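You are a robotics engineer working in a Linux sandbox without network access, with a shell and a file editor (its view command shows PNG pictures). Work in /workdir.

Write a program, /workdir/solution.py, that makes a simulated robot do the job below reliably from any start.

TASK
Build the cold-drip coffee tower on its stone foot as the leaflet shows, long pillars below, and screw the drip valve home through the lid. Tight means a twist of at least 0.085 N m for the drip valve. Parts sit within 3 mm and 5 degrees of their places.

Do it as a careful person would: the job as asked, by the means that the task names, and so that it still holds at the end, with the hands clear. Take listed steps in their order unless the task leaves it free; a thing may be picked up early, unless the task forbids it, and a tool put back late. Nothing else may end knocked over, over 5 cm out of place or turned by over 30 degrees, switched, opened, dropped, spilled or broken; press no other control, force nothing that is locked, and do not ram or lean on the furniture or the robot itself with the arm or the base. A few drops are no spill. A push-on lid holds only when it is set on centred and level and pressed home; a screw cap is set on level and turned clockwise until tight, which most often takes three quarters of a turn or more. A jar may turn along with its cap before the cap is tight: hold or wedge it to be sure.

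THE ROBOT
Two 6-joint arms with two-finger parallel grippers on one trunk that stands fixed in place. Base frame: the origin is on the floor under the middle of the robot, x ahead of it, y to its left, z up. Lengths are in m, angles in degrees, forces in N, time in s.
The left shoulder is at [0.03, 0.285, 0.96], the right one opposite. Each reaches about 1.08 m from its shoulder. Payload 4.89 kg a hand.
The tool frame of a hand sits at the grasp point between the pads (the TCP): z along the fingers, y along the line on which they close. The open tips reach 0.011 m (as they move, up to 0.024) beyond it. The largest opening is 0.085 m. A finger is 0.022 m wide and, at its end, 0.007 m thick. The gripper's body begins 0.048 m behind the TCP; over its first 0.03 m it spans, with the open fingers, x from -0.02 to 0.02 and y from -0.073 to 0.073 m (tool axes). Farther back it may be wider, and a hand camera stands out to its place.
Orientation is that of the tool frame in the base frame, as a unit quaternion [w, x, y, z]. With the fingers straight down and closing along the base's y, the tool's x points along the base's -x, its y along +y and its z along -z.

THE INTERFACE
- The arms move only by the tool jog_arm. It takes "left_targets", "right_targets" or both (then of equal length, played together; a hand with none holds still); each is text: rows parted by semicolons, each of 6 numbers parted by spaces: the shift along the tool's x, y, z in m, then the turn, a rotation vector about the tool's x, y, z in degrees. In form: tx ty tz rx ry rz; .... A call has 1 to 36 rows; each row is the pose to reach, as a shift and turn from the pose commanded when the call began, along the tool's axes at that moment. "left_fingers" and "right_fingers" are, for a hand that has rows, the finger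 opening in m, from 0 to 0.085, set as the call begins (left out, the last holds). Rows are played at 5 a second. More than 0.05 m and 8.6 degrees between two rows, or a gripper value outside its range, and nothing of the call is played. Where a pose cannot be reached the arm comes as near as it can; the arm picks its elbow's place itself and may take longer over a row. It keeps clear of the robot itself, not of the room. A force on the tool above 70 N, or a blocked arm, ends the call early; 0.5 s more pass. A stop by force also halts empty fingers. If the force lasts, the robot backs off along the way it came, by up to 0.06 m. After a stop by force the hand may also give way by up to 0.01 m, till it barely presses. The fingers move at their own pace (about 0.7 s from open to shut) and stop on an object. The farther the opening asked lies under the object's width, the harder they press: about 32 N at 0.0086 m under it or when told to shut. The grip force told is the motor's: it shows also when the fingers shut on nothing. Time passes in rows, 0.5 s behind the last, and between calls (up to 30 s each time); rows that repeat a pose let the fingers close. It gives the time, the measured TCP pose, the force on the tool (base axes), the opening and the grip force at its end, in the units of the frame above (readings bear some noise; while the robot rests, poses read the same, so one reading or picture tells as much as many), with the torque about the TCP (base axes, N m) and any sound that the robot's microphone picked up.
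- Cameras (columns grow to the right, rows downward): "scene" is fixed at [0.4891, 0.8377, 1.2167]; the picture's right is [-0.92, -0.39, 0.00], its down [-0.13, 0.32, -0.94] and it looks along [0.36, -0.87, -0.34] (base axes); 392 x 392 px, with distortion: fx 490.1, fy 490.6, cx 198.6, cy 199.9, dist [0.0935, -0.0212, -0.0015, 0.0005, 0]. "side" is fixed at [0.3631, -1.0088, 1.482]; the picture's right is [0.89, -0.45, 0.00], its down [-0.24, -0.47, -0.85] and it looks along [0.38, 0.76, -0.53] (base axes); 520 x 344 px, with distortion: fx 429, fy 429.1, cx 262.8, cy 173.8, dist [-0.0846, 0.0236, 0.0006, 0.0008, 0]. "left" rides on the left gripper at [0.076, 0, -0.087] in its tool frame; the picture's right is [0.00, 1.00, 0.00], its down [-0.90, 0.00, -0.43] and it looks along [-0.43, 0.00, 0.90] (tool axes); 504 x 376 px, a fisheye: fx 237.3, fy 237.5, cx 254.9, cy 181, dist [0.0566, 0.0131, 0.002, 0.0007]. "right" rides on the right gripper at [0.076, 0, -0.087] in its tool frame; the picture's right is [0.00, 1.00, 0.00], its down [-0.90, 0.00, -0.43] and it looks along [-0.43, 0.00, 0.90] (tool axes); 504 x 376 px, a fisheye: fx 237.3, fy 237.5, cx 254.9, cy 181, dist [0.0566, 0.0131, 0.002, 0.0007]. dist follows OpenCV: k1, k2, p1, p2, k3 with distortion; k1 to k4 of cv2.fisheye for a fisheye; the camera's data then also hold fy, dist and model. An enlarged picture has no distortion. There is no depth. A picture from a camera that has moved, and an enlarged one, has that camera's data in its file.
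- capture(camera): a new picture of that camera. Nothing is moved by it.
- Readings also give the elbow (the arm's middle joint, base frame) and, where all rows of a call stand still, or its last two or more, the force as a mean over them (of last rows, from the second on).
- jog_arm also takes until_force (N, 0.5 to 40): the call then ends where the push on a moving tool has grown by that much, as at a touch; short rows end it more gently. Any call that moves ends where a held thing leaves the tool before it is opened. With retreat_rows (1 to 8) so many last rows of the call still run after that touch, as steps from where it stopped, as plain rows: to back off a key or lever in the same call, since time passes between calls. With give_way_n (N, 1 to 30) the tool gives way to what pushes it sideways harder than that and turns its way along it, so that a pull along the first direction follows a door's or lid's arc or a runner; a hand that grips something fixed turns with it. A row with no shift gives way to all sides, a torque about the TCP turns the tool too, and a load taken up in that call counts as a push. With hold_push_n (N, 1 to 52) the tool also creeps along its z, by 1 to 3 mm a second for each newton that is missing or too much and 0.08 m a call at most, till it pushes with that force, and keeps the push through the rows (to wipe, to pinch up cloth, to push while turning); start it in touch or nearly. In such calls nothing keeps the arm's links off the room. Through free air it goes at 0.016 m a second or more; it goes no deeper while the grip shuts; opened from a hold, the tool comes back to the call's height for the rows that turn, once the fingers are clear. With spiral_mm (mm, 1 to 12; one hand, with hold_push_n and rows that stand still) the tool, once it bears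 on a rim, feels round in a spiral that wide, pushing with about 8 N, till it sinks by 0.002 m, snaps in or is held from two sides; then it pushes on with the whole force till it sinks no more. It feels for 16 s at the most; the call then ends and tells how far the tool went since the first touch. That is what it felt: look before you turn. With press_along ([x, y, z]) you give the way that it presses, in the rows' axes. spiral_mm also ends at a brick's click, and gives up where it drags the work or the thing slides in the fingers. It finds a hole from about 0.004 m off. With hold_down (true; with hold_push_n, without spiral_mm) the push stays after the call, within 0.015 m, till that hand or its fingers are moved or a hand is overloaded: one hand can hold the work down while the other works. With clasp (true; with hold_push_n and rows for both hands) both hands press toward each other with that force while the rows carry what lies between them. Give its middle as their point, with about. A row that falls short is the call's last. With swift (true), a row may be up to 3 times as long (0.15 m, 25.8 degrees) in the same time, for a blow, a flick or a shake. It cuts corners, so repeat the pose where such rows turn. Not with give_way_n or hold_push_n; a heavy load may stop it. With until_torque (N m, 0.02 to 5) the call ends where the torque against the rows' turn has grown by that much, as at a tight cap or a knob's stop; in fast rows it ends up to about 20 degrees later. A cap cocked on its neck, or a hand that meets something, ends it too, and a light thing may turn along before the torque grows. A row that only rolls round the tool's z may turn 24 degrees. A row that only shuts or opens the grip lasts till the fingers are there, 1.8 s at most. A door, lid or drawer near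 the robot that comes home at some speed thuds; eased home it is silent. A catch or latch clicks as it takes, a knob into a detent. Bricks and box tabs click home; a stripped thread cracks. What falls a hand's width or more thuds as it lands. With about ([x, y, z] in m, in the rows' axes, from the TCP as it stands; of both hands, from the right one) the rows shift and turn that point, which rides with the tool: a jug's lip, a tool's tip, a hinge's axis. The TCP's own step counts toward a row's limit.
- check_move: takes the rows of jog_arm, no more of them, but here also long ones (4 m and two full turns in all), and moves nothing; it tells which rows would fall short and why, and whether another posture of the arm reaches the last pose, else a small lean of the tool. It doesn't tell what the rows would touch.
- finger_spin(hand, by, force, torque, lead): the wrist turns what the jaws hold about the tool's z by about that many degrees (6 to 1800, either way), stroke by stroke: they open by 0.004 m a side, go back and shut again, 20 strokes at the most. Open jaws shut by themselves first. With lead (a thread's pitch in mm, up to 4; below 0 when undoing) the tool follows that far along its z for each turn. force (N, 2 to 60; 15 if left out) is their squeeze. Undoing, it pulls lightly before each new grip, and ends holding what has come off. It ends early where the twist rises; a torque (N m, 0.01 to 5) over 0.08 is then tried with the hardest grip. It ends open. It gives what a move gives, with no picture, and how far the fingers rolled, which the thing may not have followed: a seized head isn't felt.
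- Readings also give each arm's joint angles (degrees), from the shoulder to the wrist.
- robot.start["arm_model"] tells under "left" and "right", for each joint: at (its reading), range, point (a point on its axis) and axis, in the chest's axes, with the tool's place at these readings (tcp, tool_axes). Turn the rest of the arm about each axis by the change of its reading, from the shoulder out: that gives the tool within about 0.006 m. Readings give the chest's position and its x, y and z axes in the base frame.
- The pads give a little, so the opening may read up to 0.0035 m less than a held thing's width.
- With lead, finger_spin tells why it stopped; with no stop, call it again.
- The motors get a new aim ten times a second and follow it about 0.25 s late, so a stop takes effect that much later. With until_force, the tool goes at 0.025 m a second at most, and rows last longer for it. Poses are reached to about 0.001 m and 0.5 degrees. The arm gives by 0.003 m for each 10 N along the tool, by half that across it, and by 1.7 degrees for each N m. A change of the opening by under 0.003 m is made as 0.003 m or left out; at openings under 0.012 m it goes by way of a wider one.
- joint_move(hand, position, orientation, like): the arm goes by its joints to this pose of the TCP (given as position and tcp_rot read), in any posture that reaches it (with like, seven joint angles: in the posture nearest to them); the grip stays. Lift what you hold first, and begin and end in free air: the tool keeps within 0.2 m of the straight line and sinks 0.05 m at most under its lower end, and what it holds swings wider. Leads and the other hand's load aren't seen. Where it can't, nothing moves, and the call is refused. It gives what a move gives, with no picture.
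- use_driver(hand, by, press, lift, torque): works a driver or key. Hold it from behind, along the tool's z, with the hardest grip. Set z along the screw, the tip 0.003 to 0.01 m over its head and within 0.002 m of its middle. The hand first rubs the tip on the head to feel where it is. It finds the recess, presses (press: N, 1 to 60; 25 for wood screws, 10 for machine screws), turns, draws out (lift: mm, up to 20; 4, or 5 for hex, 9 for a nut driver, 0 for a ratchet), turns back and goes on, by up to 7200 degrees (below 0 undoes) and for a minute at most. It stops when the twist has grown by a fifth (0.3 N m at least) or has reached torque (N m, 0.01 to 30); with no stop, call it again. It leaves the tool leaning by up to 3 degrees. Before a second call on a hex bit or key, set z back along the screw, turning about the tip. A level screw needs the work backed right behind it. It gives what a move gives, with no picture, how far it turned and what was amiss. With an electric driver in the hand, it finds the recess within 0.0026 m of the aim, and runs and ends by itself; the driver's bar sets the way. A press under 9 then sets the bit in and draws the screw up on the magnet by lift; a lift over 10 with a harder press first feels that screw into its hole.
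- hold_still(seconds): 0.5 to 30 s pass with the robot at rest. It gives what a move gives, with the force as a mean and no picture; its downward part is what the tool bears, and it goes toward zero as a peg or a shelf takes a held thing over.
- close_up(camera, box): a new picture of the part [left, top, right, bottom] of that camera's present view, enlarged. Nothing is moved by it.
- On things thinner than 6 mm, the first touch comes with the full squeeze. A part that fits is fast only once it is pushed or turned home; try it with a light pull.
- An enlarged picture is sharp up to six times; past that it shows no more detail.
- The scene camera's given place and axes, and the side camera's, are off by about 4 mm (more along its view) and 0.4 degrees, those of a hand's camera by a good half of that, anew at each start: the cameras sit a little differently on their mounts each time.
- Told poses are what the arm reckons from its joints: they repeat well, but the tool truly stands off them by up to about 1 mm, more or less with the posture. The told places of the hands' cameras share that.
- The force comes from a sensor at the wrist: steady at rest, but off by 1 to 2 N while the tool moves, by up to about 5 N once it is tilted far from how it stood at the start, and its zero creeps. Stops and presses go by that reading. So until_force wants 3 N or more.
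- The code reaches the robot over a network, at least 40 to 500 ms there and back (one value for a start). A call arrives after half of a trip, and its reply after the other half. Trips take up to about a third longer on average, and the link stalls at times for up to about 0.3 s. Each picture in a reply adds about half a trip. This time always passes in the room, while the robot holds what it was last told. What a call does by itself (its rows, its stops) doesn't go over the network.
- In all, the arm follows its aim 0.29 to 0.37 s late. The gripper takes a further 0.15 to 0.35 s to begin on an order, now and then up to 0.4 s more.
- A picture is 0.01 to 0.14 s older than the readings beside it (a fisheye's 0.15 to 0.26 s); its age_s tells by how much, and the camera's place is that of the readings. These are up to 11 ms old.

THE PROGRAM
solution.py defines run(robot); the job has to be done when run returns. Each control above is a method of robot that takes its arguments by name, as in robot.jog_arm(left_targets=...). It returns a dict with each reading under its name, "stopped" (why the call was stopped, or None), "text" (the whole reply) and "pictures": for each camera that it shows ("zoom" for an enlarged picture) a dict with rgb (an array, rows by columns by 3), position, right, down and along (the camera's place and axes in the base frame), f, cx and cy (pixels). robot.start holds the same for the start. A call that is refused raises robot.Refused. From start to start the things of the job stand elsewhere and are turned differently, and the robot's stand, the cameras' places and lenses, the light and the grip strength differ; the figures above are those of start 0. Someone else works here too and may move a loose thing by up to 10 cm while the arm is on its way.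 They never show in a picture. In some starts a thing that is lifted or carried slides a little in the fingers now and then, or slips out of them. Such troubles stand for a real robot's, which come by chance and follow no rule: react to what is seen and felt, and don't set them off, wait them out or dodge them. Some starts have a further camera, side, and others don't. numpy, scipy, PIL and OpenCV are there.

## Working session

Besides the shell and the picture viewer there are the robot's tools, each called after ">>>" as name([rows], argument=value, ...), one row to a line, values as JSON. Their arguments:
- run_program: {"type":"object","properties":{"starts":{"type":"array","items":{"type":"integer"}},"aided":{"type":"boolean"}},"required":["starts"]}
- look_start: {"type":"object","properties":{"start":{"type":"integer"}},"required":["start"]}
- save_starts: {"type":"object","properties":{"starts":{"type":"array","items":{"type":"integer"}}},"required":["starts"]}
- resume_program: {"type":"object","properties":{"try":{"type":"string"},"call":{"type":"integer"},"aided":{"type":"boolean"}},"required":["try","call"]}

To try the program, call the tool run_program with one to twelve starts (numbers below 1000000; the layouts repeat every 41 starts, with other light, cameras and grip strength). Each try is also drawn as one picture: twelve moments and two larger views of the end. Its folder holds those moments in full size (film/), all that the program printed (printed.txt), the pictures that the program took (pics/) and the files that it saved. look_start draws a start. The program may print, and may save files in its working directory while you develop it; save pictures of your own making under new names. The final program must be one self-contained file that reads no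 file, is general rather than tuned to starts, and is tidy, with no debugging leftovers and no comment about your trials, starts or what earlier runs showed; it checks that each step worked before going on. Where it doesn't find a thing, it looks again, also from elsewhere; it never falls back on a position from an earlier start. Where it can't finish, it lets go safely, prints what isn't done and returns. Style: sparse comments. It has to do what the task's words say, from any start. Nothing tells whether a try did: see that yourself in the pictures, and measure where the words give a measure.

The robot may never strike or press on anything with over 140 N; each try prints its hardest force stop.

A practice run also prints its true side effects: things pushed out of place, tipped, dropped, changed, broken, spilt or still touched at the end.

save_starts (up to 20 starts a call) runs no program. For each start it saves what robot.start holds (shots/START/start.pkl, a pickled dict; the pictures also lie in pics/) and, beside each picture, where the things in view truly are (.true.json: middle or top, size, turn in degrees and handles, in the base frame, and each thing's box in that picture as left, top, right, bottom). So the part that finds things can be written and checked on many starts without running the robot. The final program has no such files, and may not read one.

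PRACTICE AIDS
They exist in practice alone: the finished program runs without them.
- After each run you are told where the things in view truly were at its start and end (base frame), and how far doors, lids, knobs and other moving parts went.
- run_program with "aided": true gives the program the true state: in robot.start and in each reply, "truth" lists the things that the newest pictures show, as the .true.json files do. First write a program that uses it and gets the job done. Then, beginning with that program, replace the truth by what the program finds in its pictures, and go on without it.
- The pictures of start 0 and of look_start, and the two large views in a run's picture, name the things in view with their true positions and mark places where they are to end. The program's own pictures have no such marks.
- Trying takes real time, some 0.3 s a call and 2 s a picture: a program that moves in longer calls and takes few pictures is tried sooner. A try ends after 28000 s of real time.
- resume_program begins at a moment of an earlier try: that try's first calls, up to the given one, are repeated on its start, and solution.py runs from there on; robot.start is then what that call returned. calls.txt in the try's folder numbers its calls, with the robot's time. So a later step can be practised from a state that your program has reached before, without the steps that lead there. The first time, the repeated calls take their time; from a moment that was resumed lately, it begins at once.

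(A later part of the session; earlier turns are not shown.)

```bash
cd /workdir; cat src/c_cell.py src/d_find.py
```

```text
# ---------------------------------------------------------------- moving and looking

CLUTTER = 0.87      # nothing loose on the table stands higher
CAMERA = np.array([0.076, 0, -0.087])
CAMERA_AXES = rot(Y, -25.6) @ rot(UP, 90)
CUBE = np.array(list(itertools.product((-1, 0, 1), repeat=3)), float)


class Slipped(Trouble):
    """A held part left the fingers."""


def shortest_way(nodes, open_way):
    """The poses after the first on a short way to the second. Legs are tested only once they are needed."""
    places = np.array([T[:3, 3] for T in nodes])
    cost, checked = np.linalg.norm(places[:, None] - places, axis=2) + 0.05, set()
    for _ in range(600):
        before = dijkstra(cost, indices=1, return_predecessors=True)[1]
        if before[0] < 0:
            break
        way = [0]
        while way[-1] != 1:
            way.append(before[way[-1]])
        for i, j in zip(way, way[1:]):
            if (i, j) not in checked and not open_way(nodes[i], nodes[j]):
                cost[i, j] = cost[j, i] = np.inf
                break
            checked.add((i, j))
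        else:
            return [nodes[k] for k in way[1:]]
    return None


class Cell:
    """The robot, and what it knows of the things round it."""

    def __init__(self, robot):
        self.robot, self.reading = robot, dict(robot.start)
        self.mount = {hand: np.eye(4) for hand in HANDS}
        self.parts = []
        self.fixtures = np.zeros((0, 3))
        self.lens = {hand: robot.start['pictures'][hand] for hand in HANDS}

    def tool(self, hand):
        w, x, y, z = self.reading[hand + '_tcp_rot']
        return pose(self.reading[hand + '_position'], Rotation.from_quat([x, y, z, w]).as_matrix())

    def width(self, hand):
        return float(np.clip(self.reading[hand + '_grip_width'], 0, 0.085))

    def force(self, hand):
        return np.array(self.reading[hand + '_ft_force'], float)

    def torque(self, hand):
        return np.array(self.reading[hand + '_wrist_torque'], float)

    def held(self, hand):
        return next((part for part in self.parts if part.hand == hand), None)

    def call(self, name, **arguments):
        try:
            reply = getattr(self.robot, name)(**arguments)
        except self.robot.Refused as refusal:
            raise Trouble(f'{name} was refused: {refusal}')
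        self.reading.update(reply)
        for part in self.parts:
            if part.hand:
                part.T = self.tool(part.hand) @ part.grip
        return reply

    def play(self, hand, poses, fingers=None, **options):
        """One call through the poses, reckoned from the measured pose. Returns why it stopped early, or None."""
        steps = [inverse(self.tool(hand)) @ T for T in poses]
        options[hand + '_targets'] = ';'.join(
            ' '.join(f'{v:.5f}' for v in (*S[:3, 3], *np.degrees(spin_of(S[:3, :3])))) for S in steps)
        if fingers is not None:
            options[hand + '_fingers'] = round(float(np.clip(fingers, 0, 0.085)), 4)
        stopped = self.call('jog_arm', **options)['stopped']
        part = self.held(hand)
        if part and self.width(hand) < max(part.width - 6 * MM, part.width / 2):
            part.hand = None
            raise Slipped(f'the {part.kind} slipped out of the fingers')
        return stopped

    def follow(self, hand, rows, fingers=None, **options):
        """Plays rows(), anew whenever a pad merely lost its touch. Returns why it stopped for good, or None."""
        for _ in range(6):
            poses, stopped = rows(), None
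            for k in range(0, len(poses), 36):
                stopped = stopped or self.play(hand, poses[k:k + 36], fingers, **options)
            if not stopped or 'left the tool' not in stopped:
                break
        return stopped

    def move(self, hand, *stops, step=0.03, fingers=None):
        """Straight lines through free air."""
        for stop in stops:
            stopped = self.follow(hand, lambda: eased(self.tool(hand), stop, step) + [stop] * (stop is stops[-1]), fingers)
            if stopped:
                raise Trouble(f'the {hand} arm was stopped: {stopped}')

    def feel(self, hand, goal, limit, step=2 * MM):
        """Goes toward goal until the push on the tool has grown by limit. True if it touched."""
        return bool(self.follow(hand, lambda: between(self.tool(hand), goal, step, 2) + [goal], until_force=limit))

    def rest(self, hand, fingers=None, rows=3):
        self.follow(hand, lambda: [self.tool(hand)] * rows, fingers)

    def cloud(self, parts):
        return np.vstack([self.fixtures, *(apply(part.T, part.shape.cloud) for part in parts)])

    @staticmethod
    def arm_cloud(hand, T, width):
        middle, half = hand_boxes(width)
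        points = [apply(T, (middle[:, None] + half[:, None] * CUBE).reshape(-1, 3))]
        chain = posture(hand, T)[1]
        if chain is not None:
            ball = 0.06 * CUBE / np.maximum(np.linalg.norm(CUBE, axis=1, keepdims=True), 1)
            points += [a + (b - a) * t + ball for a, b in zip(chain, chain[1:])
                       for t in np.linspace(0, 1, 2 + int(norm(b - a) / 0.06))]
        return np.vstack(points)

    def obstacles(self, hand, without=None):
        """Points on everything that this arm must keep off, the other arm included."""
        other = OTHER[hand]
        return np.vstack([self.cloud(part for part in self.parts if part.hand != hand and part is not without),
                          self.arm_cloud(other, self.tool(other), self.width(other))])

    @staticmethod
    def lowest(T, width, load=None):
        middle, half = hand_boxes(width)
        low = (apply(T, middle)[:, 2] - half @ np.abs(T[2, :3])).min()
        return min(low, apply(T @ load.grip, load.shape.cloud[::5])[:, 2].min()) if load else low

    @staticmethod
    def clearance(hand, T, width, cloud, load=None, room=8):
        """The least gap, up to 4 cm, between the cloud and the arm with its load; -1 out of reach."""
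        spare, chain = posture(hand, T)
        if chain is None or spare < room:
            return -1.0
        gap = 0.04
        local = apply(inverse(T), cloud)
        near = local[(np.abs(local - [0.023, 0, -0.09]) < [0.117, 0.115, 0.155]).all(1)]
        if len(near):
            middle, half = hand_boxes(width)
            out = np.abs(near[:, None] - middle) - half
            gap = min(gap, math.sqrt((np.maximum(out, 0) ** 2).sum(2).min()) or out.max(2).min())
        high = cloud[cloud[:, 2] > chain[:, 2].min() - 0.11]
        if len(high):
            for a, b, radius in zip(chain, chain[1:], (0.065, 0.062, 0.06, 0.052)):
                along = np.clip((high - a) @ (b - a) / norm(b - a) ** 2, 0, 1)[:, None]
                gap = min(gap, math.sqrt(((high - a - along * (b - a)) ** 2).sum(1).min()) - radius)
        if load:
            local = apply(inverse(load.grip), local)
            size = np.array([load.shape.radius, load.shape.radius, load.shape.height / 2])
            near = local[(np.abs(local - size * UP) < size + 0.04).all(1)]
            if len(near):
                gap = min(gap, load.shape.distance(near).min())
        return gap

    def route(self, hand, A, B, width, cloud, load=None):
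        """Stops from A to B that keep well clear of the cloud and above the clutter; None if there are none."""
        ends = [(E[:3, 3], self.clearance(hand, E, width, cloud, load, 0), self.lowest(E, width, load)) for E in (A, B)]
        room = min(12, posture(hand, A)[0] - 2, posture(hand, B)[0] - 2)

        def free(T):
            floor = min(CLUTTER, *(low - 4 * MM + 1.2 * norm(flat(T[:3, 3] - p)) for p, _, low in ends))
            need = min(0.02, *(gap - 2 * MM + 0.15 * max(0, norm(T[:3, 3] - p) - 0.06) for p, gap, _ in ends))
            return self.lowest(T, width, load) >= floor and self.clearance(hand, T, width, cloud, load, room) >= need

        def open_way(P, Q):
            poses = between(P, Q, 0.015, 4)[:-1]
            return all(map(free, poses[len(poses) // 2::3] + poses))

        if open_way(A, B):
            return [B]
        nodes = [A, B]
        for pulls in (((0, 0), (0.04, 0), (0.1, 0), (0.2, 0)), ((0, 0.06), (0, 0.13), (0, 0.22), (0.06, 0.1), (0.15, 0.2))):
            for E, rise, (inward, back) in itertools.product((A, B), (0.03, 0.06, 0.1, 0.14, 0.19, 0.25, 0.32), pulls):
                T = shifted(E, UP * rise + unit(flat(shoulder_of(hand) - E[:3, 3])) * inward - unit(flat(E[:3, 2])) * back)
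                if T[2, 3] < 1.35 and free(T):
                    nodes.append(T)
            stops = shortest_way(nodes, open_way)
            if stops:
                return stops
        return None

    def travel(self, hand, goal, fingers=None):
        width = self.width(hand) if fingers is None else max(fingers, self.width(hand))
        stops = self.route(hand, self.tool(hand), goal, width, self.obstacles(hand), self.held(hand))
        if stops is None:
            raise Trouble(f'the {hand} arm finds no free way')
        self.move(hand, *stops[:-1])
        self.move(hand, stops[-1], fingers=fingers)

    def as_view(self, picture, hand):
        return View(picture, hand, self.mount[hand], {h: (self.tool(h), self.width(h)) for h in HANDS})

    def wide(self, hand):
        return self.as_view(self.call('capture', camera=hand)['pictures'][hand], hand)

    def zoom(self, hand, points, margin=0.012):
        """An enlarged picture of the points."""
        view = View(self.lens[hand], hand, np.eye(4), {})
        view.T = self.tool(hand) @ pose(CAMERA, CAMERA_AXES) @ self.mount[hand]
        pixels = view.project(points)
        low, high = pixels.min(0).clip(0, view.size), pixels.max(0).clip(0, view.size)
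        half = max(36, (high - low).max() / 2 + margin * view.scale(points.mean(0)))
        if half > 140:
            return self.wide(hand)
        middle = ((low + high) / 2).clip(half, view.size - half)
        box = [round(float(v), 1) for v in (*(middle - half), *(middle + half))]
        return self.as_view(self.call('close_up', camera=hand, box=box)['pictures']['zoom'], hand)

    @staticmethod
    def viewpoint(target, yaw, elevation, distance):
        """The tool pose whose camera sees the target along the heading yaw, a little clear of the fingers."""
        R = facing(yaw, 90 - elevation - 22)
        sight = rot(UP, yaw) @ rot(Y, elevation) @ X
        return pose(target - sight * distance - R @ CAMERA, R)


# ---------------------------------------------------------------- finding the parts

WORK_AREA, TABLE_TOP = (0.62, 1.10, -0.62, 0.56), (0.45, 1.10, -0.75, 0.70)
SURVEY = {'left': ((0.68, 0.40, -5), (0.86, 0.36, -5), (0.85, 0.10, -15), (0.68, 0.12, -10)),
          'right': ((0.68, -0.44, 5), (0.87, -0.46, 5), (0.86, -0.22, 10), (0.68, -0.17, 10))}
# kind: how many, and how deep they stand in a holder
KIT = {'shelf': (2, 0), 'long pillar': (3, 9.5 * MM), 'short pillar': (3, 9.5 * MM), 'valve': (1, 26 * MM),
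       'beaker': (1, 0), 'carafe': (1, 0), 'globe': (1, 0), 'filter': (1, 0), 'lid': (1, 0)}
# kind: the angles from upright at which it may come to lie after a fall
LYING = {'shelf': (), 'long pillar': (90,), 'short pillar': (90,), 'valve': (85,), 'beaker': (83, 97, 180),
         'carafe': (90, 180), 'globe': (65, 115, 180), 'filter': (101,), 'lid': (90, 126, 180)}
CLOSE = (0.2, 0.24, 0.28, 0.34)     # distances for a close look
SEEN, SURE = 0.33, 0.43             # shares of its edges that show where a part is: at least, and beyond doubt
LEAFLET = 0.235, 0.26               # how far behind the foot's middle it stands, and how far to a side it may reach


def parking(hand):
    return pose([0.5, 0.5 * SIDE[hand], 1.1], facing(0, 15))


class Finder(Cell):
    """Finds the foot and the loose parts, and finds them again when they have moved."""

    def __init__(self, robot):
        super().__init__(robot)
        self.foot = None
        self.built = []

    def park(self, hand):
        self.travel(hand, parking(hand))

    def free_at(self, hand, T, cloud):
        return self.lowest(T, 0.085) > CLUTTER and self.clearance(hand, T, 0.085, cloud, room=14) > 0.025

    def sweep(self, nudge):
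        """Wide pictures of the whole work area."""
        views = []
        for hand in HANDS:
            self.park(OTHER[hand])
            cloud = self.obstacles(hand)
            for x, y, yaw in SURVEY[hand]:
                stands = (pose(np.array([x - back, y, 1.0 + rise]) + nudge, facing(yaw, 19))
                          for back, rise in ((0, 0), (0.04, 0.05), (0.1, 0.1), (0.2, 0.12)))
                stand = next((T for T in stands if self.free_at(hand, T, cloud)), None)
                if stand is not None:
                    self.travel(hand, stand, fingers=0.085)
                    views.append(self.wide(hand))
        return views

    def take_stock(self):
        for nudge in (0 * X, 0.05 * (Y - X)):
            views = self.sweep(nudge)
            if self.find_foot(views):
                break
        else:
            raise Trouble('the foot was not found')
        for view in views:
            view.T = view.told @ self.mount[view.hand]
        for kind, (count, sunk) in KIT.items():
            probe = Part(kind, pose([0, 0, BOARD - 3 * MM * (kind in TIPPY)]), sunk)
            for _, T in candidates(views, probe, WORK_AREA, self.parts, keep=4 * count):
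                part = probe.moved(T)
                if len(self.of(kind)) < count and not overlaps(part, self.parts):
                    self.refine(part, [view for view in views if view.shows(part.middle)])
                    self.parts.append(part)
        for kind, (count, _) in KIT.items():
            while len(self.of(kind)) < count:
                self.parts.append(Part(kind, shifted(self.foot.T, -0.15 * Y)))
                self.search(self.parts[-1])

    def of(self, kind):
        return [part for part in self.parts if part.kind == kind]

    def find_foot(self, views):
        """Finds the foot, and by it how the hand cameras truly sit on their mounts."""
        foot = Part('foot', pose([0, 0, TABLE]))
        for _, foot.T in candidates([view for view in views if view.hand == 'left'], foot, WORK_AREA, keep=2):
            self.parts, self.fixtures = [foot], leaflet(foot.base)
            if all(self.calibrate(hand, foot) for hand in HANDS[::-1]):
                self.foot = foot
                return True
        self.parts = []
        return False

    def calibrate(self, hand, foot):
        self.park(OTHER[hand])
        ahead, views = heading(foot.base - shoulder_of(hand)), []
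        cloud = self.obstacles(hand)
        for turn, elevation in ((45, 35), (10, 68), (-10, 48), (-50, 40)):
            stands = (self.viewpoint(foot.middle, ahead + SIDE[hand] * turn, elevation, d) for d in np.arange(0.22, 0.4, 0.02))
            stand = next((T for T in stands if self.free_at(hand, shifted(T, -0.02 * UP), cloud)), None)
            if stand is not None:
                self.travel(hand, stand)
                views.append(self.zoom(hand, apply(foot.T, foot.shape.cloud), 0.016))
        if len(views) < 3:
            return False
        for start in (7 * MM, 3 * MM):
            fit(views, {foot: slack(10, 0.1, 0.05)}, start=start, wobble=0.3 * MM, mounts=True)
        spins = [turned(foot.T, rot(UP, a), foot.base) for a in range(-60, 60, 2)]
        foot.T = best_shift(views, foot, spins, lattice(0, MM))[1]
        for start in (2 * MM, 1 * MM):
            share = fit(views, {foot: slack(5, 0.1, 0.05, 3)}, start=start, wobble=0.4 * MM, mounts=True)[foot]
        if share > SEEN:
            self.mount[hand] = inverse(views[0].told) @ views[0].T
        return share > SEEN

    def refine(self, part, views, reach=6 * MM):
        """Fits a roughly placed loose part to the views. Returns the share of its edges that show."""
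        if not part.level:
            axes = cone(part.axis if part.fallen else UP, *((12, 3) if part.fallen and part.shape.slender else (24, 6)))
            level, rise = (TABLE + 7 * MM, 8 * MM) if part.fallen else (TABLE + 3 * MM, 4 * MM)
            part.T = best_shift(views, part, [resting(part, axis, level) for axis in axes],
                                lattice(reach + part.shape.height / 6, 2 * MM, rise), self.parts)[1]
        spins = range(-60, 60, 3) if part.shape.holed else [0]
        part.T = best_shift(views, part, [part.T @ pose(R=rot(UP, a)) for a in spins], lattice(reach, MM), self.parts)[1]
        return fit(views, {part: slack(4, 1, 1.5, 4) if part.level else slack(4, 4, 6, 6)}, self.parts, start=2 * MM)[part]

    def openness(self, eye, part):
        points = apply(part.T, part.shape.cloud[::max(1, len(part.shape.cloud) // 40)])
        hidden = np.zeros(len(points), bool)
        for other in self.parts:
            if other is not part:
                hidden |= other.shape.hides(apply(inverse(other.T), points), apply(inverse(other.T), eye), 2 * MM)
        return 1 - hidden.mean()

    def circle_round(self, hand, part, count, distances):
        """Moves the camera to count open viewpoints of the part, as far apart as may be, yielding at each."""
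        cloud, ahead, stands = self.obstacles(hand), heading(part.base - shoulder_of(hand)), []
        for turn, elevation in itertools.product(range(-75, 76, 15), (35, 45, 55)):
            for distance in distances:
                T = self.viewpoint(part.middle, ahead + turn, elevation, distance)
                if self.free_at(hand, T, cloud):
                    eye = apply(T, CAMERA)
                    stands.append((self.openness(eye, part) - distance - abs(turn) / 400, unit(eye - part.middle), T))
                    break
        taken = []
        while stands and len(taken) < count:
            best = max(range(len(stands)), key=lambda k: stands[k][0] + min([50] + [angle(stands[k][1], s) for s in taken]) / 60)
            _, sight, T = stands.pop(best)
            taken.append(sight)
            self.travel(hand, T, fingers=0.085)
            yield

    def inspect(self, hand, part):
        """Looks closely at a loose part from two sides. True if it is there."""
        points = apply(part.T, part.shape.cloud)
        views = [self.zoom(hand, points, 0.025) for _ in self.circle_round(hand, part, 2, CLOSE)]
        before = part.T
        if views and self.refine(part, views) > (SEEN if part.kind in GLASS else SURE):
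            return True
        part.T = before
        return False

    def nearer_hand(self, point):
        return 'left' if point[1] > self.foot.base[1] else 'right'

    def guesses(self, part, views, area):
        """Where in the area the part may be, standing or lying, likeliest first."""
        others, found = [other for other in self.parts if other is not part], []
        for tilt in (0, *LYING[part.kind]):
            probe = Part(part.kind, pose(), 0 if tilt else KIT[part.kind][1])
            ways = range(0, 180 if 'pillar' in part.kind else 360, 5 if part.shape.slender else 10) if tilt % 180 else [0]
            poses = [resting(probe, rot(UP, way) @ rot(Y, tilt) @ UP, BOARD - 3 * MM * (not probe.sunk)) for way in ways]
            found += [(score, probe.moved(T)) for score, T in candidates(views, probe.moved(poses[0]), area, others, poses)]
        behind = [guess for _, guess in found
                  if guess.middle[0] > self.foot.base[0] + LEAFLET[0] and abs(guess.middle[1] - self.foot.base[1]) < LEAFLET[1]]
        rated = []
        for score, guess in sorted((pair for pair in found if pair[1] not in behind), key=lambda pair: -pair[0])[:6]:
            part.T, part.sunk, part.level = guess.T, guess.sunk, bool(guess.sunk)
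            share = self.refine(part, [view for view in views if view.shows(part.middle)])
            if share > SEEN:
                rated.append((score + share, part.moved(part.T)))
        return [guess for _, guess in sorted(rated, key=lambda pair: -pair[0])]

    def search(self, part):
        """Finds a loose part that is not where it was: first round that place, then all over the table."""
        part.T = last = resting(part, UP, TABLE)
        x, y = part.middle[:2]
        for nudge, area in ((None, (x - 0.12, x + 0.12, y - 0.12, y + 0.12)), (0 * X, WORK_AREA), (-0.15 * X, TABLE_TOP)):
            if nudge is None:
                hand = self.nearer_hand(part.base)
                self.park(OTHER[hand])
                views = [self.wide(hand) for _ in self.circle_round(hand, part, 3, (0.26, 0.3, 0.36))]
            else:
                views = self.sweep(nudge)
            for guess in self.guesses(part, views, area)[:3]:
                part.T, part.sunk, part.level = guess.T, guess.sunk, bool(guess.sunk)
                hand = self.nearer_hand(part.base)
                self.park(OTHER[hand])
                if self.inspect(hand, part):
                    return
            part.T = last
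        self.parts.remove(part)
        raise Trouble(f'the {part.kind} was not found')


def leaflet(foot):
    """Points on the leaflet, which leans back behind the foot."""
    behind, aside = LEAFLET
    return np.array([foot + [behind + 0.75 * z, y, z] for y in np.linspace(-aside, aside, 27) for z in np.linspace(0, 0.28, 15)])
```

```bash
cd /workdir; cat src/a_geom.py
```

```text
"""Builds the cold-drip coffee tower, guided by the two hand cameras and the wrist sensors."""
import contextlib
import functools
import itertools
import math

import cv2
import numpy as np
from scipy.sparse.csgraph import dijkstra
from scipy.spatial.transform import Rotation

MM = 0.001
X, Y, UP = np.eye(3)
TABLE, BOARD = 0.740, 0.748
HANDS = ('left', 'right')
OTHER = {'left': 'right', 'right': 'left'}
SIDE = {'left': 1, 'right': -1}


class Trouble(Exception):
    """A step did not work."""


# ---------------------------------------------------------------- geometry

def norm(v):
    return float(np.linalg.norm(v))


def unit(v):
    return np.asarray(v, float) / (norm(v) + 1e-12)


def spin(vector):
    return Rotation.from_rotvec(vector).as_matrix()


def spin_of(R):
    return Rotation.from_matrix(R).as_rotvec()


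def rot(axis, degrees):
    return spin(unit(axis) * math.radians(degrees))


def angle(a, b):
    return math.degrees(math.atan2(norm(np.cross(a, b)), float(np.dot(a, b))))


def swing(a, b):
    """The shortest turn that takes direction a to direction b."""
    axis = np.cross(a, b)
    return rot(axis if norm(axis) > 1e-9 else np.cross(a, X + 2 * Y), angle(a, b))


def heading(v):
    return math.degrees(math.atan2(v[1], v[0]))


def flat(v):
    return np.array([v[0], v[1], 0.0])


def pose(p=(0, 0, 0), R=np.eye(3)):
    T = np.eye(4)
    T[:3, :3], T[:3, 3] = R, p
    return T


def inverse(T):
    return pose(-T[:3, :3].T @ T[:3, 3], T[:3, :3].T)


def apply(T, points):
    return points @ T[:3, :3].T + T[:3, 3]


def shifted(T, by):
    return pose(T[:3, 3] + by, T[:3, :3])


def turned(T, R, about):
    return pose(about + R @ (T[:3, 3] - about), R @ T[:3, :3])


def apart(A, B):
    """Distance and angle between two poses."""
    return norm(A[:3, 3] - B[:3, 3]), math.degrees(norm(spin_of(B[:3, :3] @ A[:3, :3].T)))


def blend(A, B, shares):
    vector = spin_of(B[:3, :3] @ A[:3, :3].T)
    return [pose(A[:3, 3] + (B - A)[:3, 3] * t, spin(vector * t) @ A[:3, :3]) for t in shares]


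def between(A, B, step, degrees):
    """Evenly spaced poses after A, up to B."""
    far, turn = apart(A, B)
    n = max(1, math.ceil(max(far / step, turn / degrees) - 1e-6))
    return blend(A, B, np.arange(1, n + 1) / n)


def eased(A, B, step):
    """Poses after A, up to B, that start and end gently."""
    far, turn = apart(A, B)
    n = math.ceil(1.5 * max(far / step, turn / 5.5, 0.5))
    return blend(A, B, [t * t * (3 - 2 * t) for t in np.arange(1, n + 1) / n])


def facing(yaw, lean):
    """Tool axes: fingers down, leaning toward the heading yaw, with the camera behind them."""
    return rot(UP, yaw) @ rot(Y, -lean) @ np.diag([-1.0, 1.0, -1.0])


# ---------------------------------------------------------------- the parts

class Shape:
    """A solid of revolution, in mm from the middle of its underside.

    solid: annular slabs (r0, r1, z0, z1), of which the first few are opaque;
    walls: lines of (r, z) that show an outline; rings: circular edges (r, z, weight);
    holes: such edges round each of the three peg holes.
    """

    def __init__(self, solid, walls, rings, holes=(), opaque=None):
        self.solid = np.array(solid, float) * MM
        self.opaque = self.solid[:opaque]
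        self.radius, self.height = self.solid[:, 1].max(), self.solid[:, 3].max()
        self.holed, self.slender = bool(holes), self.radius < 0.3 * self.height
        circles = [self.circle(*ring) for ring in rings]
        circles += [self.circle(*ring, centre=offset) for offset in HOLES for ring in holes]
        self.richness = sum(c[:, 6].sum() for c in circles)
        for line in map(np.array, walls):
            circles += [self.circle(*b, 0.8, faces=(b - a, c - b)) for a, b, c in zip(line, line[1:], line[2:])]
        self.rings = np.vstack(circles)
        self.walls = np.vstack([self.wall(*a, *b) for line in walls for a, b in zip(line, line[1:])])
        self.cloud = np.vstack([self.skin(*slab) for slab in self.solid])

    @staticmethod
    def circle(r, z, weight, centre=0.0, faces=((1, 0), (-1, 0))):
        """Rows of point, direction, weight and two normals; it shows where just one of these faces the eye."""
        n = int(np.clip(2.2 * r, 16, 90))
        a = np.arange(n) * 2 * math.pi / n
        c, s, o = np.cos(a), np.sin(a), np.ones(n)
        normals = np.hstack([np.c_[dz * c, dz * s, -dr * o] for dr, dz in faces])
        return np.c_[np.c_[r * c, r * s, z * o] * MM + centre, -s, c, 0 * o, weight * o, normals]

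    @staticmethod
    def wall(r0, z0, r1, z1):
        length = math.hypot(r1 - r0, z1 - z0)
        n = max(2, int(length / 2.5))
        t = (np.arange(n) + 0.5) / n
        slope = np.tile([(r1 - r0) / length, (z1 - z0) / length], (n, 1))
        return np.c_[(r0 + (r1 - r0) * t) * MM, (z0 + (z1 - z0) * t) * MM, slope]

    @staticmethod
    def skin(r0, r1, z0, z1):
        def spaced(a, b, gap):
            return np.linspace(a, b, math.ceil((b - a) / gap) + 1)
        profile = [(r1, z) for z in spaced(z0, z1, 6 * MM)] + [(r, z1) for r in spaced(r0, r1, 9 * MM)[:-1]]
        return np.array([(r * math.cos(a), r * math.sin(a), z) for r, z in profile
                         for a in np.linspace(0, 2 * math.pi, max(6, int(r / MM)), endpoint=False)])

    def distance(self, points):
        r, z = np.hypot(points[:, 0], points[:, 1])[:, None], points[:, 2:]
        r0, r1, z0, z1 = self.solid.T
        dr, dz = np.maximum(np.where(r0 > 0, r0, -1) - r, r - r1), np.maximum(z0 - z, z - z1)
        return (np.hypot(np.maximum(dr, 0), np.maximum(dz, 0)) + np.minimum(np.maximum(dr, dz), 0)).min(1)

    def hides(self, points, eye, grow):
        """Which of the points the solid hides from the eye, all in its own frame."""
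        if not len(self.opaque):
            return np.zeros(len(points), bool)
        r0, r1, z0, z1 = (self.opaque + np.array([-1, 1, -1, 1]) * grow).T
        ray = eye - points
        rise = np.where(np.abs(ray[:, 2:]) < 1e-9, 1e-9, ray[:, 2:])
        ta, tb = (z0 - points[:, 2:]) / rise, (z1 - points[:, 2:]) / rise
        near, far = np.maximum(np.minimum(ta, tb), 0), np.minimum(np.maximum(ta, tb), 1)
        a = (ray[:, :2] ** 2).sum(1)[:, None] + 1e-12
        b = (ray[:, :2] * points[:, :2]).sum(1)[:, None]
        c = (points[:, :2] ** 2).sum(1)[:, None]
        least, first, last = ((a * t + 2 * b) * t + c for t in (np.minimum(np.maximum(-b / a, near), far), near, far))
        return ((near < far) & (least < r1 ** 2) & (np.maximum(first, last) > np.maximum(r0, 0) ** 2)).any(1)

    def edges(self, eye):
        """Points, directions and weights of the edges as seen from the eye."""
        r, z, dr, dz = self.walls.T
        cosine = (r + dr / dz * (eye[2] - z)) / (math.hypot(eye[0], eye[1]) + 1e-9)
        sight = eye - self.rings[:, :3]
        found = [self.rings[(sight * self.rings[:, 7:10]).sum(1) * (sight * self.rings[:, 10:]).sum(1) <= 0, :7]]
        for sign in (1, -1):
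            a = math.atan2(eye[1], eye[0]) + sign * np.arccos(np.clip(cosine, -1, 1))
            c, s = np.cos(a), np.sin(a)
            found.append(np.c_[r * c, r * s, z, dr * c, dr * s, dz, np.ones_like(r)][np.abs(cosine) < 0.97])
        found = np.vstack(found)
        return found[:, :3], found[:, 3:6], found[:, 6]


def pillar(n):
    return Shape([(0, 4.5, 0, n), (0, 6, 1.5, n - 1.5), (0, 9.1, 8.5, n - 8.5)],
                 [[(6, 1.5), (6, 8.5)], [(9.1, 8.5), (9.1, n - 8.5)], [(6, n - 8.5), (6, n - 1.5)]],
                 [(4.5, 0, 1), (6, 1.5, 0.7), (9.2, 8.5, 1), (9.2, 14.5, 1.5),
                  (9.2, n - 14.5, 1.5), (9.2, n - 8.5, 1), (6, n - 1.5, 0.7), (4.5, n, 1)])


PEG = 8.5 * MM
HOLES = [rot(UP, a) @ X * 62 * MM for a in (0, 120, 240)]
SHAPES = {
    'foot': Shape([(0, 82, 0, 20), (37.3, 82, 20, 23), (37.3, 81, 23, 24)], [[(82, 1), (82, 23)]],
                  [(82, 23, 0.8), (82, 1, 0.2), (37.3, 24, 1), (37.2, 20.2, 0.5)],
                  holes=[(6.35, 24, 1.5), (9.5, 24, 1.5)]),
    'shelf': Shape([(28.5, 78, 0, 17), (28.5, 77, 17, 18)], [[(78, 1), (78, 17)]],
                   [(78, 17.1, 0.8), (77, 18, 0.4), (77.8, 0.5, 0.5), (28.5, 18, 1), (28.5, 0, 0.6)],
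                   holes=[(6.4, 18, 2)]),
    'long pillar': pillar(127),
    'short pillar': pillar(92),
    'carafe': Shape([(0, 36, 0, 46), (27, 34, 46, 53), (23, 30, 53, 60), (22, 26, 60, 66), (22, 24.8, 66, 86.3)],
                    [[(33.9, 0), (35.9, 2), (35.9, 44.5), (24.8, 66)], [(24.8, 66), (24.8, 86)]],
                    [(24.8, 86.3, 1), (22, 86.3, 1), (33, 4.7, 0.5)], opaque=0),
    'beaker': Shape([(27.8, 32.4, 36.6, 39.5), (0, 27.8, 0, 4), (25, 27.8, 4, 76.2)],
                    [[(25.8, 0), (27.8, 2), (27.8, 36)], [(27.8, 40), (27.8, 76)]],
                    [(27.8, 76.2, 1), (25, 76.2, 0.8), (32.4, 39.5, 1), (32.4, 36.6, 0.7), (27.8, 39.5, 0.7),
                     (25.1, 4.6, 0.4), (3, 4.8, 0.7)], opaque=1),
    'filter': Shape([(0, 23.5, 0, 3), (0, 2.5, 3, 74), (0, 7.5, 74, 88), (0, 5.5, 88, 90)],
                    [[(2.5, 5), (2.5, 74)], [(7.5, 74), (7.5, 88)]],
                    [(23.5, 3, 1), (23.5, 0, 0.5), (7.5, 74, 1.5), (7.5, 88, 1), (5.5, 90, 0.7)]),
    'globe': Shape([(9, 10.6, 4.6, 20), (0, 27.7, 0, 16), (30, 38, 16, 21), (34, 42, 21, 27), (39, 45, 27, 50),
                    (36, 42, 50, 57), (32, 38, 57, 63), (27, 33, 63, 67), (25.3, 28.2, 67, 82.2)],
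                   [[(25.7, 0), (27.7, 2), (27.7, 15)], [(28.2, 70), (28.2, 82)], [(10.6, 5), (10.6, 20)],
                    [(33, 16), (42, 25), (45.2, 39.5), (42.6, 53.5), (35, 65), (28.2, 70)]],
                   [(28.2, 82.2, 1), (25.3, 82.2, 0.8), (10.6, 20.2, 1.5), (9.2, 20.2, 0.7), (10.6, 4.6, 0.7),
                    (25, 19, 0.6), (25.1, 4.7, 0.3)], opaque=1),
    'lid': Shape([(0, 24.8, 0, 7.5), (0, 29, 7.5, 14), (0, 27.5, 14, 15.5), (5, 12.5, 15.5, 26)],
                 [[(24.8, 2), (24.8, 7.5)], [(29, 7.5), (29, 14)], [(12.5, 15.5), (12.5, 26)]],
                 [(29, 14, 1), (27.5, 15.5, 0.5), (29, 7.6, 0.7), (12.5, 15.5, 1), (12.5, 26, 1), (3.5, 24.2, 1),
                  (5.5, 26.3, 1), (23.5, 0.3, 0.4)]),
    'valve': Shape([(0, 3, 0, 97.3), (0, 12.2, 97.3, 109), (0, 11, 109, 110)],
                   [[(3, 4), (3, 97)], [(12.4, 97.3), (12.4, 109)]],
                   [(12.2, 97.3, 1.5), (12.2, 109, 1), (11, 110, 0.5)]),
}
GLASS = ('carafe', 'beaker', 'globe')
TIPPY = ('globe', 'filter', 'lid')


class Part:
    def __init__(self, kind, T, sunk=0.0):
        self.kind, self.shape, self.T = kind, SHAPES[kind], T
        self.sunk = sunk                # height up to which a holder covers it
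        self.level = kind not in TIPPY  # whether it is known to stand level
        self.hand = self.grip = None    # who holds it, and its pose in that tool's frame
        self.width = 0.0                # the opening at which it is held
        self.origin = None              # the tool's pose when it was taken, and how deep it stood then

    @property
    def base(self):
        return self.T[:3, 3]

    @property
    def axis(self):
        return self.T[:3, 2]

    @property
    def middle(self):
        return self.at(self.shape.height / 2)

    @property
    def bottom(self):
        return (self.shape.cloud @ self.T[2, :3]).min() + self.base[2]

    @property
    def fallen(self):
        return self.axis[2] < math.cos(math.radians(35))

    def at(self, height):
        return self.base + self.axis * height

    def moved(self, T):
        return Part(self.kind, T, self.sunk)


# ---------------------------------------------------------------- the arms

def tip(width):
    """How far the finger tips reach beyond the TCP."""
    return -0.033 + math.sqrt(0.057 ** 2 - (width / 2 - 0.006) ** 2)


@functools.lru_cache(64)
def hand_boxes(width):
    """Middles and half sizes of boxes that hold the hand, in the tool frame; the camera comes last."""
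    y, z = width / 2 / MM, tip(width) / MM
    finger = [(-11, 11, y, y + 7.5, z - 37.5, z), (-7.5, 7.5, y + 7, y + 13, z - 45, z - 7),
              (-14, 14, y - 1, y + 30, z - 60, z - 38), (-19, 19, 0, max(y + 28, 50), -72, z - 52)]
    boxes = finger + [(a, b, -d, -c, e, f) for a, b, c, d, e, f in finger]
    boxes += [(-19, 19, -64, 64, -103, -62), (-19, 19, -22, 22, -70, -48), (-54, 36, -30, 30, -200, -88),
              (62, 100, -15, 15, -118, -82)]
    boxes = np.array(boxes, float).reshape(-1, 3, 2) * MM
    return boxes.mean(2), (boxes[..., 1] - boxes[..., 0]) / 2


JOINT_RANGE = np.array([[-170, -95, 2, -66, 15, -175], [170, 112, 164, 273, 165, 175]])


def shoulder_of(hand):
    return np.array([0.06, 0.42 * SIDE[hand], 0.96])


def posture(hand, T):
    """The arm at a tool pose: (degrees to the nearest joint limit, points from the elbow to the hand)."""
    side, z = -SIDE[hand], T[:3, 2]
    shoulder = shoulder_of(hand)
    wrist = T[:3, 3] - 0.242 * z - shoulder
    pan = math.atan2(wrist[1], wrist[0]) - math.asin(side * 0.134 / max(norm(wrist[:2]), 0.135))
    ahead, across = np.array([math.cos(pan), math.sin(pan), 0]), np.array([-math.sin(pan), math.cos(pan), 0])
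    link = unit(np.cross(z, across))
    knuckle = wrist - 0.1 * link
    u, v = knuckle @ ahead, knuckle[2]
    cosine = (u * u + v * v - 0.425 ** 2 - 0.392 ** 2) / (2 * 0.425 * 0.392)
    if abs(cosine) > 1:
        return -1.0, None
    elbow = math.acos(cosine)
    lift = math.atan2(u, v) - math.atan2(0.392 * math.sin(elbow), 0.425 + 0.392 * cosine)
    joints = np.degrees([side * pan, lift, elbow, lift + elbow + math.pi / 2 - math.atan2(link @ ahead, link[2]),
                         math.acos(np.clip(side * z @ across, -1, 1)),
                         side * math.atan2(np.cross(-link, T[:3, 0]) @ z, -link @ T[:3, 0])])
    chain = [0.425 * (math.sin(lift) * ahead + math.cos(lift) * UP), u * ahead + v * UP, knuckle, wrist, wrist + 0.08 * z]
    return min((joints - JOINT_RANGE[0]).min(), (JOINT_RANGE[1] - joints).min()), shoulder + np.array(chain)
```

```bash
cd /workdir; cat src/b_vision.py
```

```text
# ---------------------------------------------------------------- seeing

ORIENTATIONS = 12
COLOUR = np.array([[0.577, 0.577, 0.577], [1.4, 0, -1.4], [-0.8, 1.6, -0.8]], np.float32)


def told_pose(picture):
    return pose(picture['position'], np.array([picture[k] for k in ('right', 'down', 'along')]).T)


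class View:
    """A picture of a hand camera. mount corrects the camera's place; hands is {hand: (tool pose, opening)}."""

    def __init__(self, picture, hand, mount, hands):
        self.hand, self.hands = hand, hands
        self.told = told_pose(picture)
        self.T = self.told @ mount
        self.focal = np.array([picture['f'], picture.get('fy', picture['f'])])
        self.centre = np.array([picture['cx'], picture['cy']])
        self.lens = picture['dist'] if picture.get('model') == 'fisheye' else None
        self.rgb = np.asarray(picture['rgb'])
        self.size = np.array(self.rgb.shape[1::-1])
        self.image = cv2.transform(np.log(self.rgb.astype(np.float32) + 25), COLOUR)
        self.maps = {}

    @property
    def eye(self):
        return self.T[:3, 3]

    def project(self, points):
        q = (points - self.eye) @ self.T[:3, :3]
        xy = q[:, :2] / np.maximum(q[:, 2:], 1e-3)
        if self.lens is not None:
            r = np.hypot(xy[:, :1], xy[:, 1:]) + 1e-9
            t = np.arctan(r)
            xy = xy / r * t * np.polyval([*self.lens[::-1], 1], t * t)
        return xy * self.focal + self.centre

    def scale(self, point):
        """Pixels per metre at the point."""
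        return self.focal[0] / norm(point - self.eye)

    def shows(self, point):
        pixel = self.project(point[None])[0]
        return norm(point - self.eye) < 0.48 and (pixel > 0).all() and (pixel < self.size).all()

    def behind_hands(self, points):
        hidden = np.zeros(len(points), bool)
        for hand, (T, width) in self.hands.items():
            middle, half = (b[:-1] if hand == self.hand else b for b in hand_boxes(width))
            start = apply(inverse(T), points)[:, None]
            ray = apply(inverse(T), self.eye) - start + 1e-9
            ta, tb = (middle - half - MM - start) / ray, (middle + half + MM - start) / ray
            hidden |= (np.maximum(np.minimum(ta, tb).max(2), 0) < np.minimum(np.maximum(ta, tb).min(2), 1)).any(1)
        return hidden

    def edges(self, part, scene=(), border=4):
        """The part's visible edge points: places, pixels, pixel normals, pixels per metre of shift, weights."""
        eye = apply(inverse(part.T), self.eye)
        points, along, weight = part.shape.edges(eye)
        keep = ~part.shape.hides(points, eye, -0.35 * MM) & (points[:, 2] >= part.sunk)
        points, along, weight = apply(part.T, points[keep]), along[keep] @ part.T[:3, :3].T, weight[keep]
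        pixels = self.project(points)
        keep = (pixels > border).all(1) & (pixels < self.size - 1 - border).all(1)
        if self.lens is not None:
            keep &= np.hypot(*(pixels - self.centre).T) < 1.15 * self.focal[0]
        if keep.any():
            keep &= ~self.behind_hands(points)
            sight = unit(part.middle - self.eye)
            for other in scene:
                bulk = sum(math.hypot(p.shape.radius, p.shape.height / 2) for p in (part, other))
                if other is not part and norm(np.cross(other.middle - self.eye, sight)) < bulk:
                    back = inverse(other.T)
                    keep &= ~other.shape.hides(apply(back, points), apply(back, self.eye), 0.2 * MM)
        points, along, weight, pixels = points[keep], along[keep], weight[keep], pixels[keep]
        slope = np.stack([self.project(points + 1e-4 * e) - pixels for e in np.eye(3)], 2) / 1e-4
        tangent = np.einsum('nij,nj->ni', slope, along)
        length = np.hypot(*tangent.T) + 1e-9
        weight = weight * np.clip(length / self.scale(part.middle), 0.2, 1)
        return points, pixels, tangent[:, ::-1] * [-1, 1] / length[:, None], slope, weight

    @staticmethod
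    def gradients(image, blur):
        """Colour gradients, and the level under which they count as grain."""
        image = cv2.GaussianBlur(image, (0, 0), blur)
        gx, gy = cv2.Sobel(image, -1, 1, 0, scale=1 / 8), cv2.Sobel(image, -1, 0, 1, scale=1 / 8)
        grain = np.percentile((gx ** 2 + gy ** 2).sum(2)[::3, ::3], 35)
        return gx, gy, 5 * grain + (0.012 / blur) ** 2

    def edge_map(self, shrink):
        """Per orientation, how much more edge there is at a pixel than round about it."""
        if shrink not in self.maps:
            image = cv2.resize(self.image, None, fx=1 / shrink, fy=1 / shrink, interpolation=cv2.INTER_AREA)
            gx, gy, grain = self.gradients(image, 0.7)
            xx, xy, yy = (cv2.GaussianBlur(m.sum(2), (0, 0), 0.6) for m in (gx * gx, gx * gy, gy * gy))
            layers = []
            for a in np.arange(ORIENTATIONS) * math.pi / ORIENTATIONS:
                c, s = math.cos(a), math.sin(a)
                across = c * c * xx + 2 * c * s * xy + s * s * yy
                beside = [cv2.warpAffine(across, np.float32([[1, 0, k * c], [0, 1, k * s]]), across.shape[::-1],
                                         borderMode=cv2.BORDER_REPLICATE) for k in (-1, 1)]
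                ridge = across / (across + 6 * (xx + yy - across) + grain) * (across >= np.maximum(*beside))
                ridge = cv2.GaussianBlur(cv2.dilate(ridge, np.ones((3, 3), np.uint8)), (0, 0), 0.8)
                layers.append(ridge - cv2.blur(ridge, (13, 13)))
            self.maps[shrink] = np.array(layers, np.float32)
        return self.maps[shrink]

    def tint(self, points):
        """How much greener than the wood round about the picture is at the points, from 0 to 1."""
        if 'tint' not in self.maps:
            red, green = np.log(self.rgb[..., :2].astype(np.float32) + 25).transpose(2, 0, 1)
            green = cv2.blur(green - red, (15, 15))
            self.maps['tint'] = np.clip((green - np.median(green)) / 0.12, 0, 1)
        u, v = self.project(points).clip(0, self.size - 1).astype(int).T
        return self.maps['tint'][v, u]

    def crossings(self, pixels, normals, reach):
        """Offsets and strengths of the picture's edges along each normal."""
        if 'fine' not in self.maps:
            self.maps['fine'] = self.gradients(self.image, 0.7 if self.lens is not None else 1.2)
        gx, gy, grain = self.maps['fine']
        steps = np.arange(-reach - 1, reach + 2)
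        line = pixels[:, None] + steps[:, None] * normals[:, None]
        tangents = (normals[:, ::-1] * [-1, 1])[:, None]
        gx, gy = (sum(cv2.remap(g, (line + k * tangents).astype(np.float32), None, cv2.INTER_LINEAR)
                      for k in (-1.5, 0, 1.5)) / 3 for g in (gx, gy))
        nx, ny = normals[:, :1, None], normals[:, 1:, None]
        across, along = ((gx * nx + gy * ny) ** 2).sum(2), ((gx * ny - gy * nx) ** 2).sum(2)
        before, here, after = (np.sqrt(a) for a in (across[:, :-2], across[:, 1:-1], across[:, 2:]))
        strength = (across / (across + 6 * along + grain))[:, 1:-1] * ((here > before) & (here >= after))
        return steps[1:-1] + np.clip((after - before) / (2 * (2 * here - before - after) + 1e-9), -0.5, 0.5), strength


def shift_scores(views, part, shifts, scene=(), most=150):
    """How well the part's edges show in the views when it is shifted by each of shifts."""
    total, count = np.zeros(len(shifts)), 0.0
    for view in views:
        _, pixels, normals, slope, weight = view.edges(part, scene)
        if len(pixels) < 8:
            continue
        shrink = max(1, round(view.scale(part.middle) * MM))
        layers = view.edge_map(shrink)
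        some = slice(None, None, math.ceil(len(pixels) / most))
        layer = np.rint(np.arctan2(normals[some, 1], normals[some, 0]) / math.pi * ORIENTATIONS).astype(int) % ORIENTATIONS
        at = ((pixels[some, :, None] + 0.5 + slope[some] @ shifts.T) / shrink).astype(int)
        seen = layers[layer[:, None], at[:, 1].clip(0, layers.shape[1] - 1), at[:, 0].clip(0, layers.shape[2] - 1)]
        total += weight[some] @ seen * some.step
        count += weight.sum()
    return total / (count + 0.5 * part.shape.richness)


def lattice(reach, step, rise=0.0):
    def ticks(r):
        return np.arange(-round(r / step), round(r / step) + 1) * step
    return np.array(list(itertools.product(ticks(reach), ticks(reach), ticks(rise))))


def best_shift(views, part, poses, shifts, scene=()):
    """The best score and pose among the poses, each moved by each of shifts."""
    scene = [other for other in scene if other is not part]
    scores = np.array([shift_scores(views, part.moved(T), shifts, scene) for T in poses])
    k, j = np.unravel_index(scores.argmax(), scores.shape)
    return scores[k, j], shifted(poses[k], shifts[j])


def candidates(views, probe, area, scene=(), poses=None, keep=4):
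    """The best-scoring places for a part over an area (x0, x1, y0, y1), as (score, pose), best first."""
    shifts, found = lattice(0.024, 0.002), []
    for x, y in itertools.product(np.arange(area[0], area[1] + 0.024, 0.05), np.arange(area[2], area[3] + 0.024, 0.05)):
        near = [view for view in views if view.shows(np.array([x, y, probe.middle[2]]))]
        for T in poses or [probe.T]:
            T = shifted(T, flat([x, y] - probe.moved(T).middle[:2]))
            scores = shift_scores(near, probe.moved(T), shifts, scene)
            if probe.kind in GLASS and near:
                scores += 0.08 * np.mean([view.tint(probe.moved(T).middle + shifts) for view in near], axis=0)
            for _ in range(2):
                k = scores.argmax()
                found.append((scores[k], shifted(T, shifts[k])))
                scores[np.linalg.norm(shifts - shifts[k], axis=1) < 0.012] = -1
    best = []
    for score, T in sorted(found, key=lambda f: -f[0]):
        part = probe.moved(T)
        if all(norm(part.middle - probe.moved(B).middle) > 0.012 for _, B in best) and not overlaps(part, scene):
            best.append((score, T))
            if len(best) == keep:
                break
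    return best


def overlaps(part, scene):
    """Whether the part's place is taken by one of the scene."""
    for other in scene:
        if other is not part and norm(flat(other.middle - part.middle)) < 0.2:
            if norm(flat(other.middle - part.middle)) < 0.9 * max(other.shape.radius, part.shape.radius):
                return True
            if other.shape.distance(apply(inverse(other.T) @ part.T, part.shape.cloud)).min() < -5 * MM:
                return True
    return False


def resting(part, axis, level):
    """The part's pose with its axis this way, its middle over the same spot and its lowest point at level."""
    R = swing(part.axis, axis) @ part.T[:3, :3]
    T = pose(flat(part.middle - axis * part.shape.height / 2), R)
    return shifted(T, UP * (level - part.moved(T).bottom))


def cone(axis, most, step):
    """Directions up to most degrees from the axis, about step degrees apart."""
    return [swing(UP, axis) @ rot(UP, 60 * j / max(k, 1)) @ rot(Y, k * step) @ UP
            for k in range(round(most / step) + 1) for j in range(max(1, 6 * k))]


def slack(side, up, tilt, yaw=0.1):
    """Spread of a pose about the base's axes, from mm and degrees."""
    return np.array([side * MM, side * MM, up * MM, *np.radians([tilt, tilt, yaw])])


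def fit(views, spreads, scene=(), start=1.2 * MM, wobble=0.5 * MM, mounts=False):
    """Moves parts ({part: spread of its pose}) until their edges lie on those of the views.

    Each view may be off by wobble; with mounts, all share an error of the camera's mount, too.
    Returns for each part the share of its edges that were found.
    """
    parts, first = list(spreads), {p: p.T for p in spreads}
    scene = list({*scene, *parts})
    cameras = [view.T for view in views]
    spread = [*spreads.values()] + [np.array([wobble] * 3 + [wobble / 0.4] * 3)] * len(views)
    spread.append(np.array([2.5 * MM] * 3 + [math.radians(0.3)] * 3) * (1 if mounts else 1e-4))
    prior, state = 1 / np.concatenate(spread) ** 2, np.zeros(6 * len(spread))
    for blur in np.geomspace(start, 0.2 * MM, 4):
        blocks = []
        for (i, part), (j, view) in itertools.product(enumerate(parts), enumerate(views, len(parts))):
            points, pixels, normals, slope, weight = view.edges(part, scene)
            if len(points) < 5:
                continue
            g = np.einsum('ni,nij->nj', normals, slope)
            rows = np.zeros((len(points), len(state)))
            rows[:, 6 * i:6 * i + 6] = np.c_[g, np.cross(points - part.middle, g)]
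            rows[:, 6 * j:6 * j + 6] = rows[:, -6:] = -np.c_[g @ view.T[:3, :3], np.cross(points - view.eye, g) @ view.T[:3, :3]]
            scale = view.scale(part.middle)
            sigma = max(0.7, blur * scale)
            blocks.append((part, rows, weight, sigma, scale, *view.crossings(pixels, normals, math.ceil(3 * sigma) + 1)))
        step, found, whole = np.zeros_like(state), {}, {}
        for _ in range(8):
            H, pull = np.diag(prior), -prior * state
            found, whole = dict.fromkeys(parts, 0.0), dict.fromkeys(parts, 10.0)
            for part, rows, weight, sigma, scale, offsets, strength in blocks:
                likely = strength ** 2 * np.exp(-0.5 * ((offsets - (rows @ step)[:, None]) / sigma) ** 2)
                mass = likely.sum(1)
                trust = weight * mass / (mass + 0.1)
                found[part] += trust.sum()
                whole[part] += weight.sum()
                trust = trust / (4 * (0.4 ** 2 + (0.25 * MM * scale) ** 2))
                H += rows.T @ (rows * trust[:, None])
                pull += rows.T @ (trust * (likely * offsets).sum(1) / (mass + 1e-9))
            step = np.linalg.solve(H, pull)
        state += step
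        moves = state.reshape(-1, 6)
        for part, move in zip(parts, moves):
            part.T = shifted(turned(first[part], spin(move[3:]), part.moved(first[part]).middle), move[:3])
        for view, T, move in zip(views, cameras, moves[len(parts):] + moves[-1]):
            view.T = T @ pose(move[:3], spin(move[3:]))
    for view, T in zip(views, cameras):
        view.T = T @ pose(moves[-1, :3], spin(moves[-1, 3:]))
    return {part: found[part] / whole[part] for part in parts}
```

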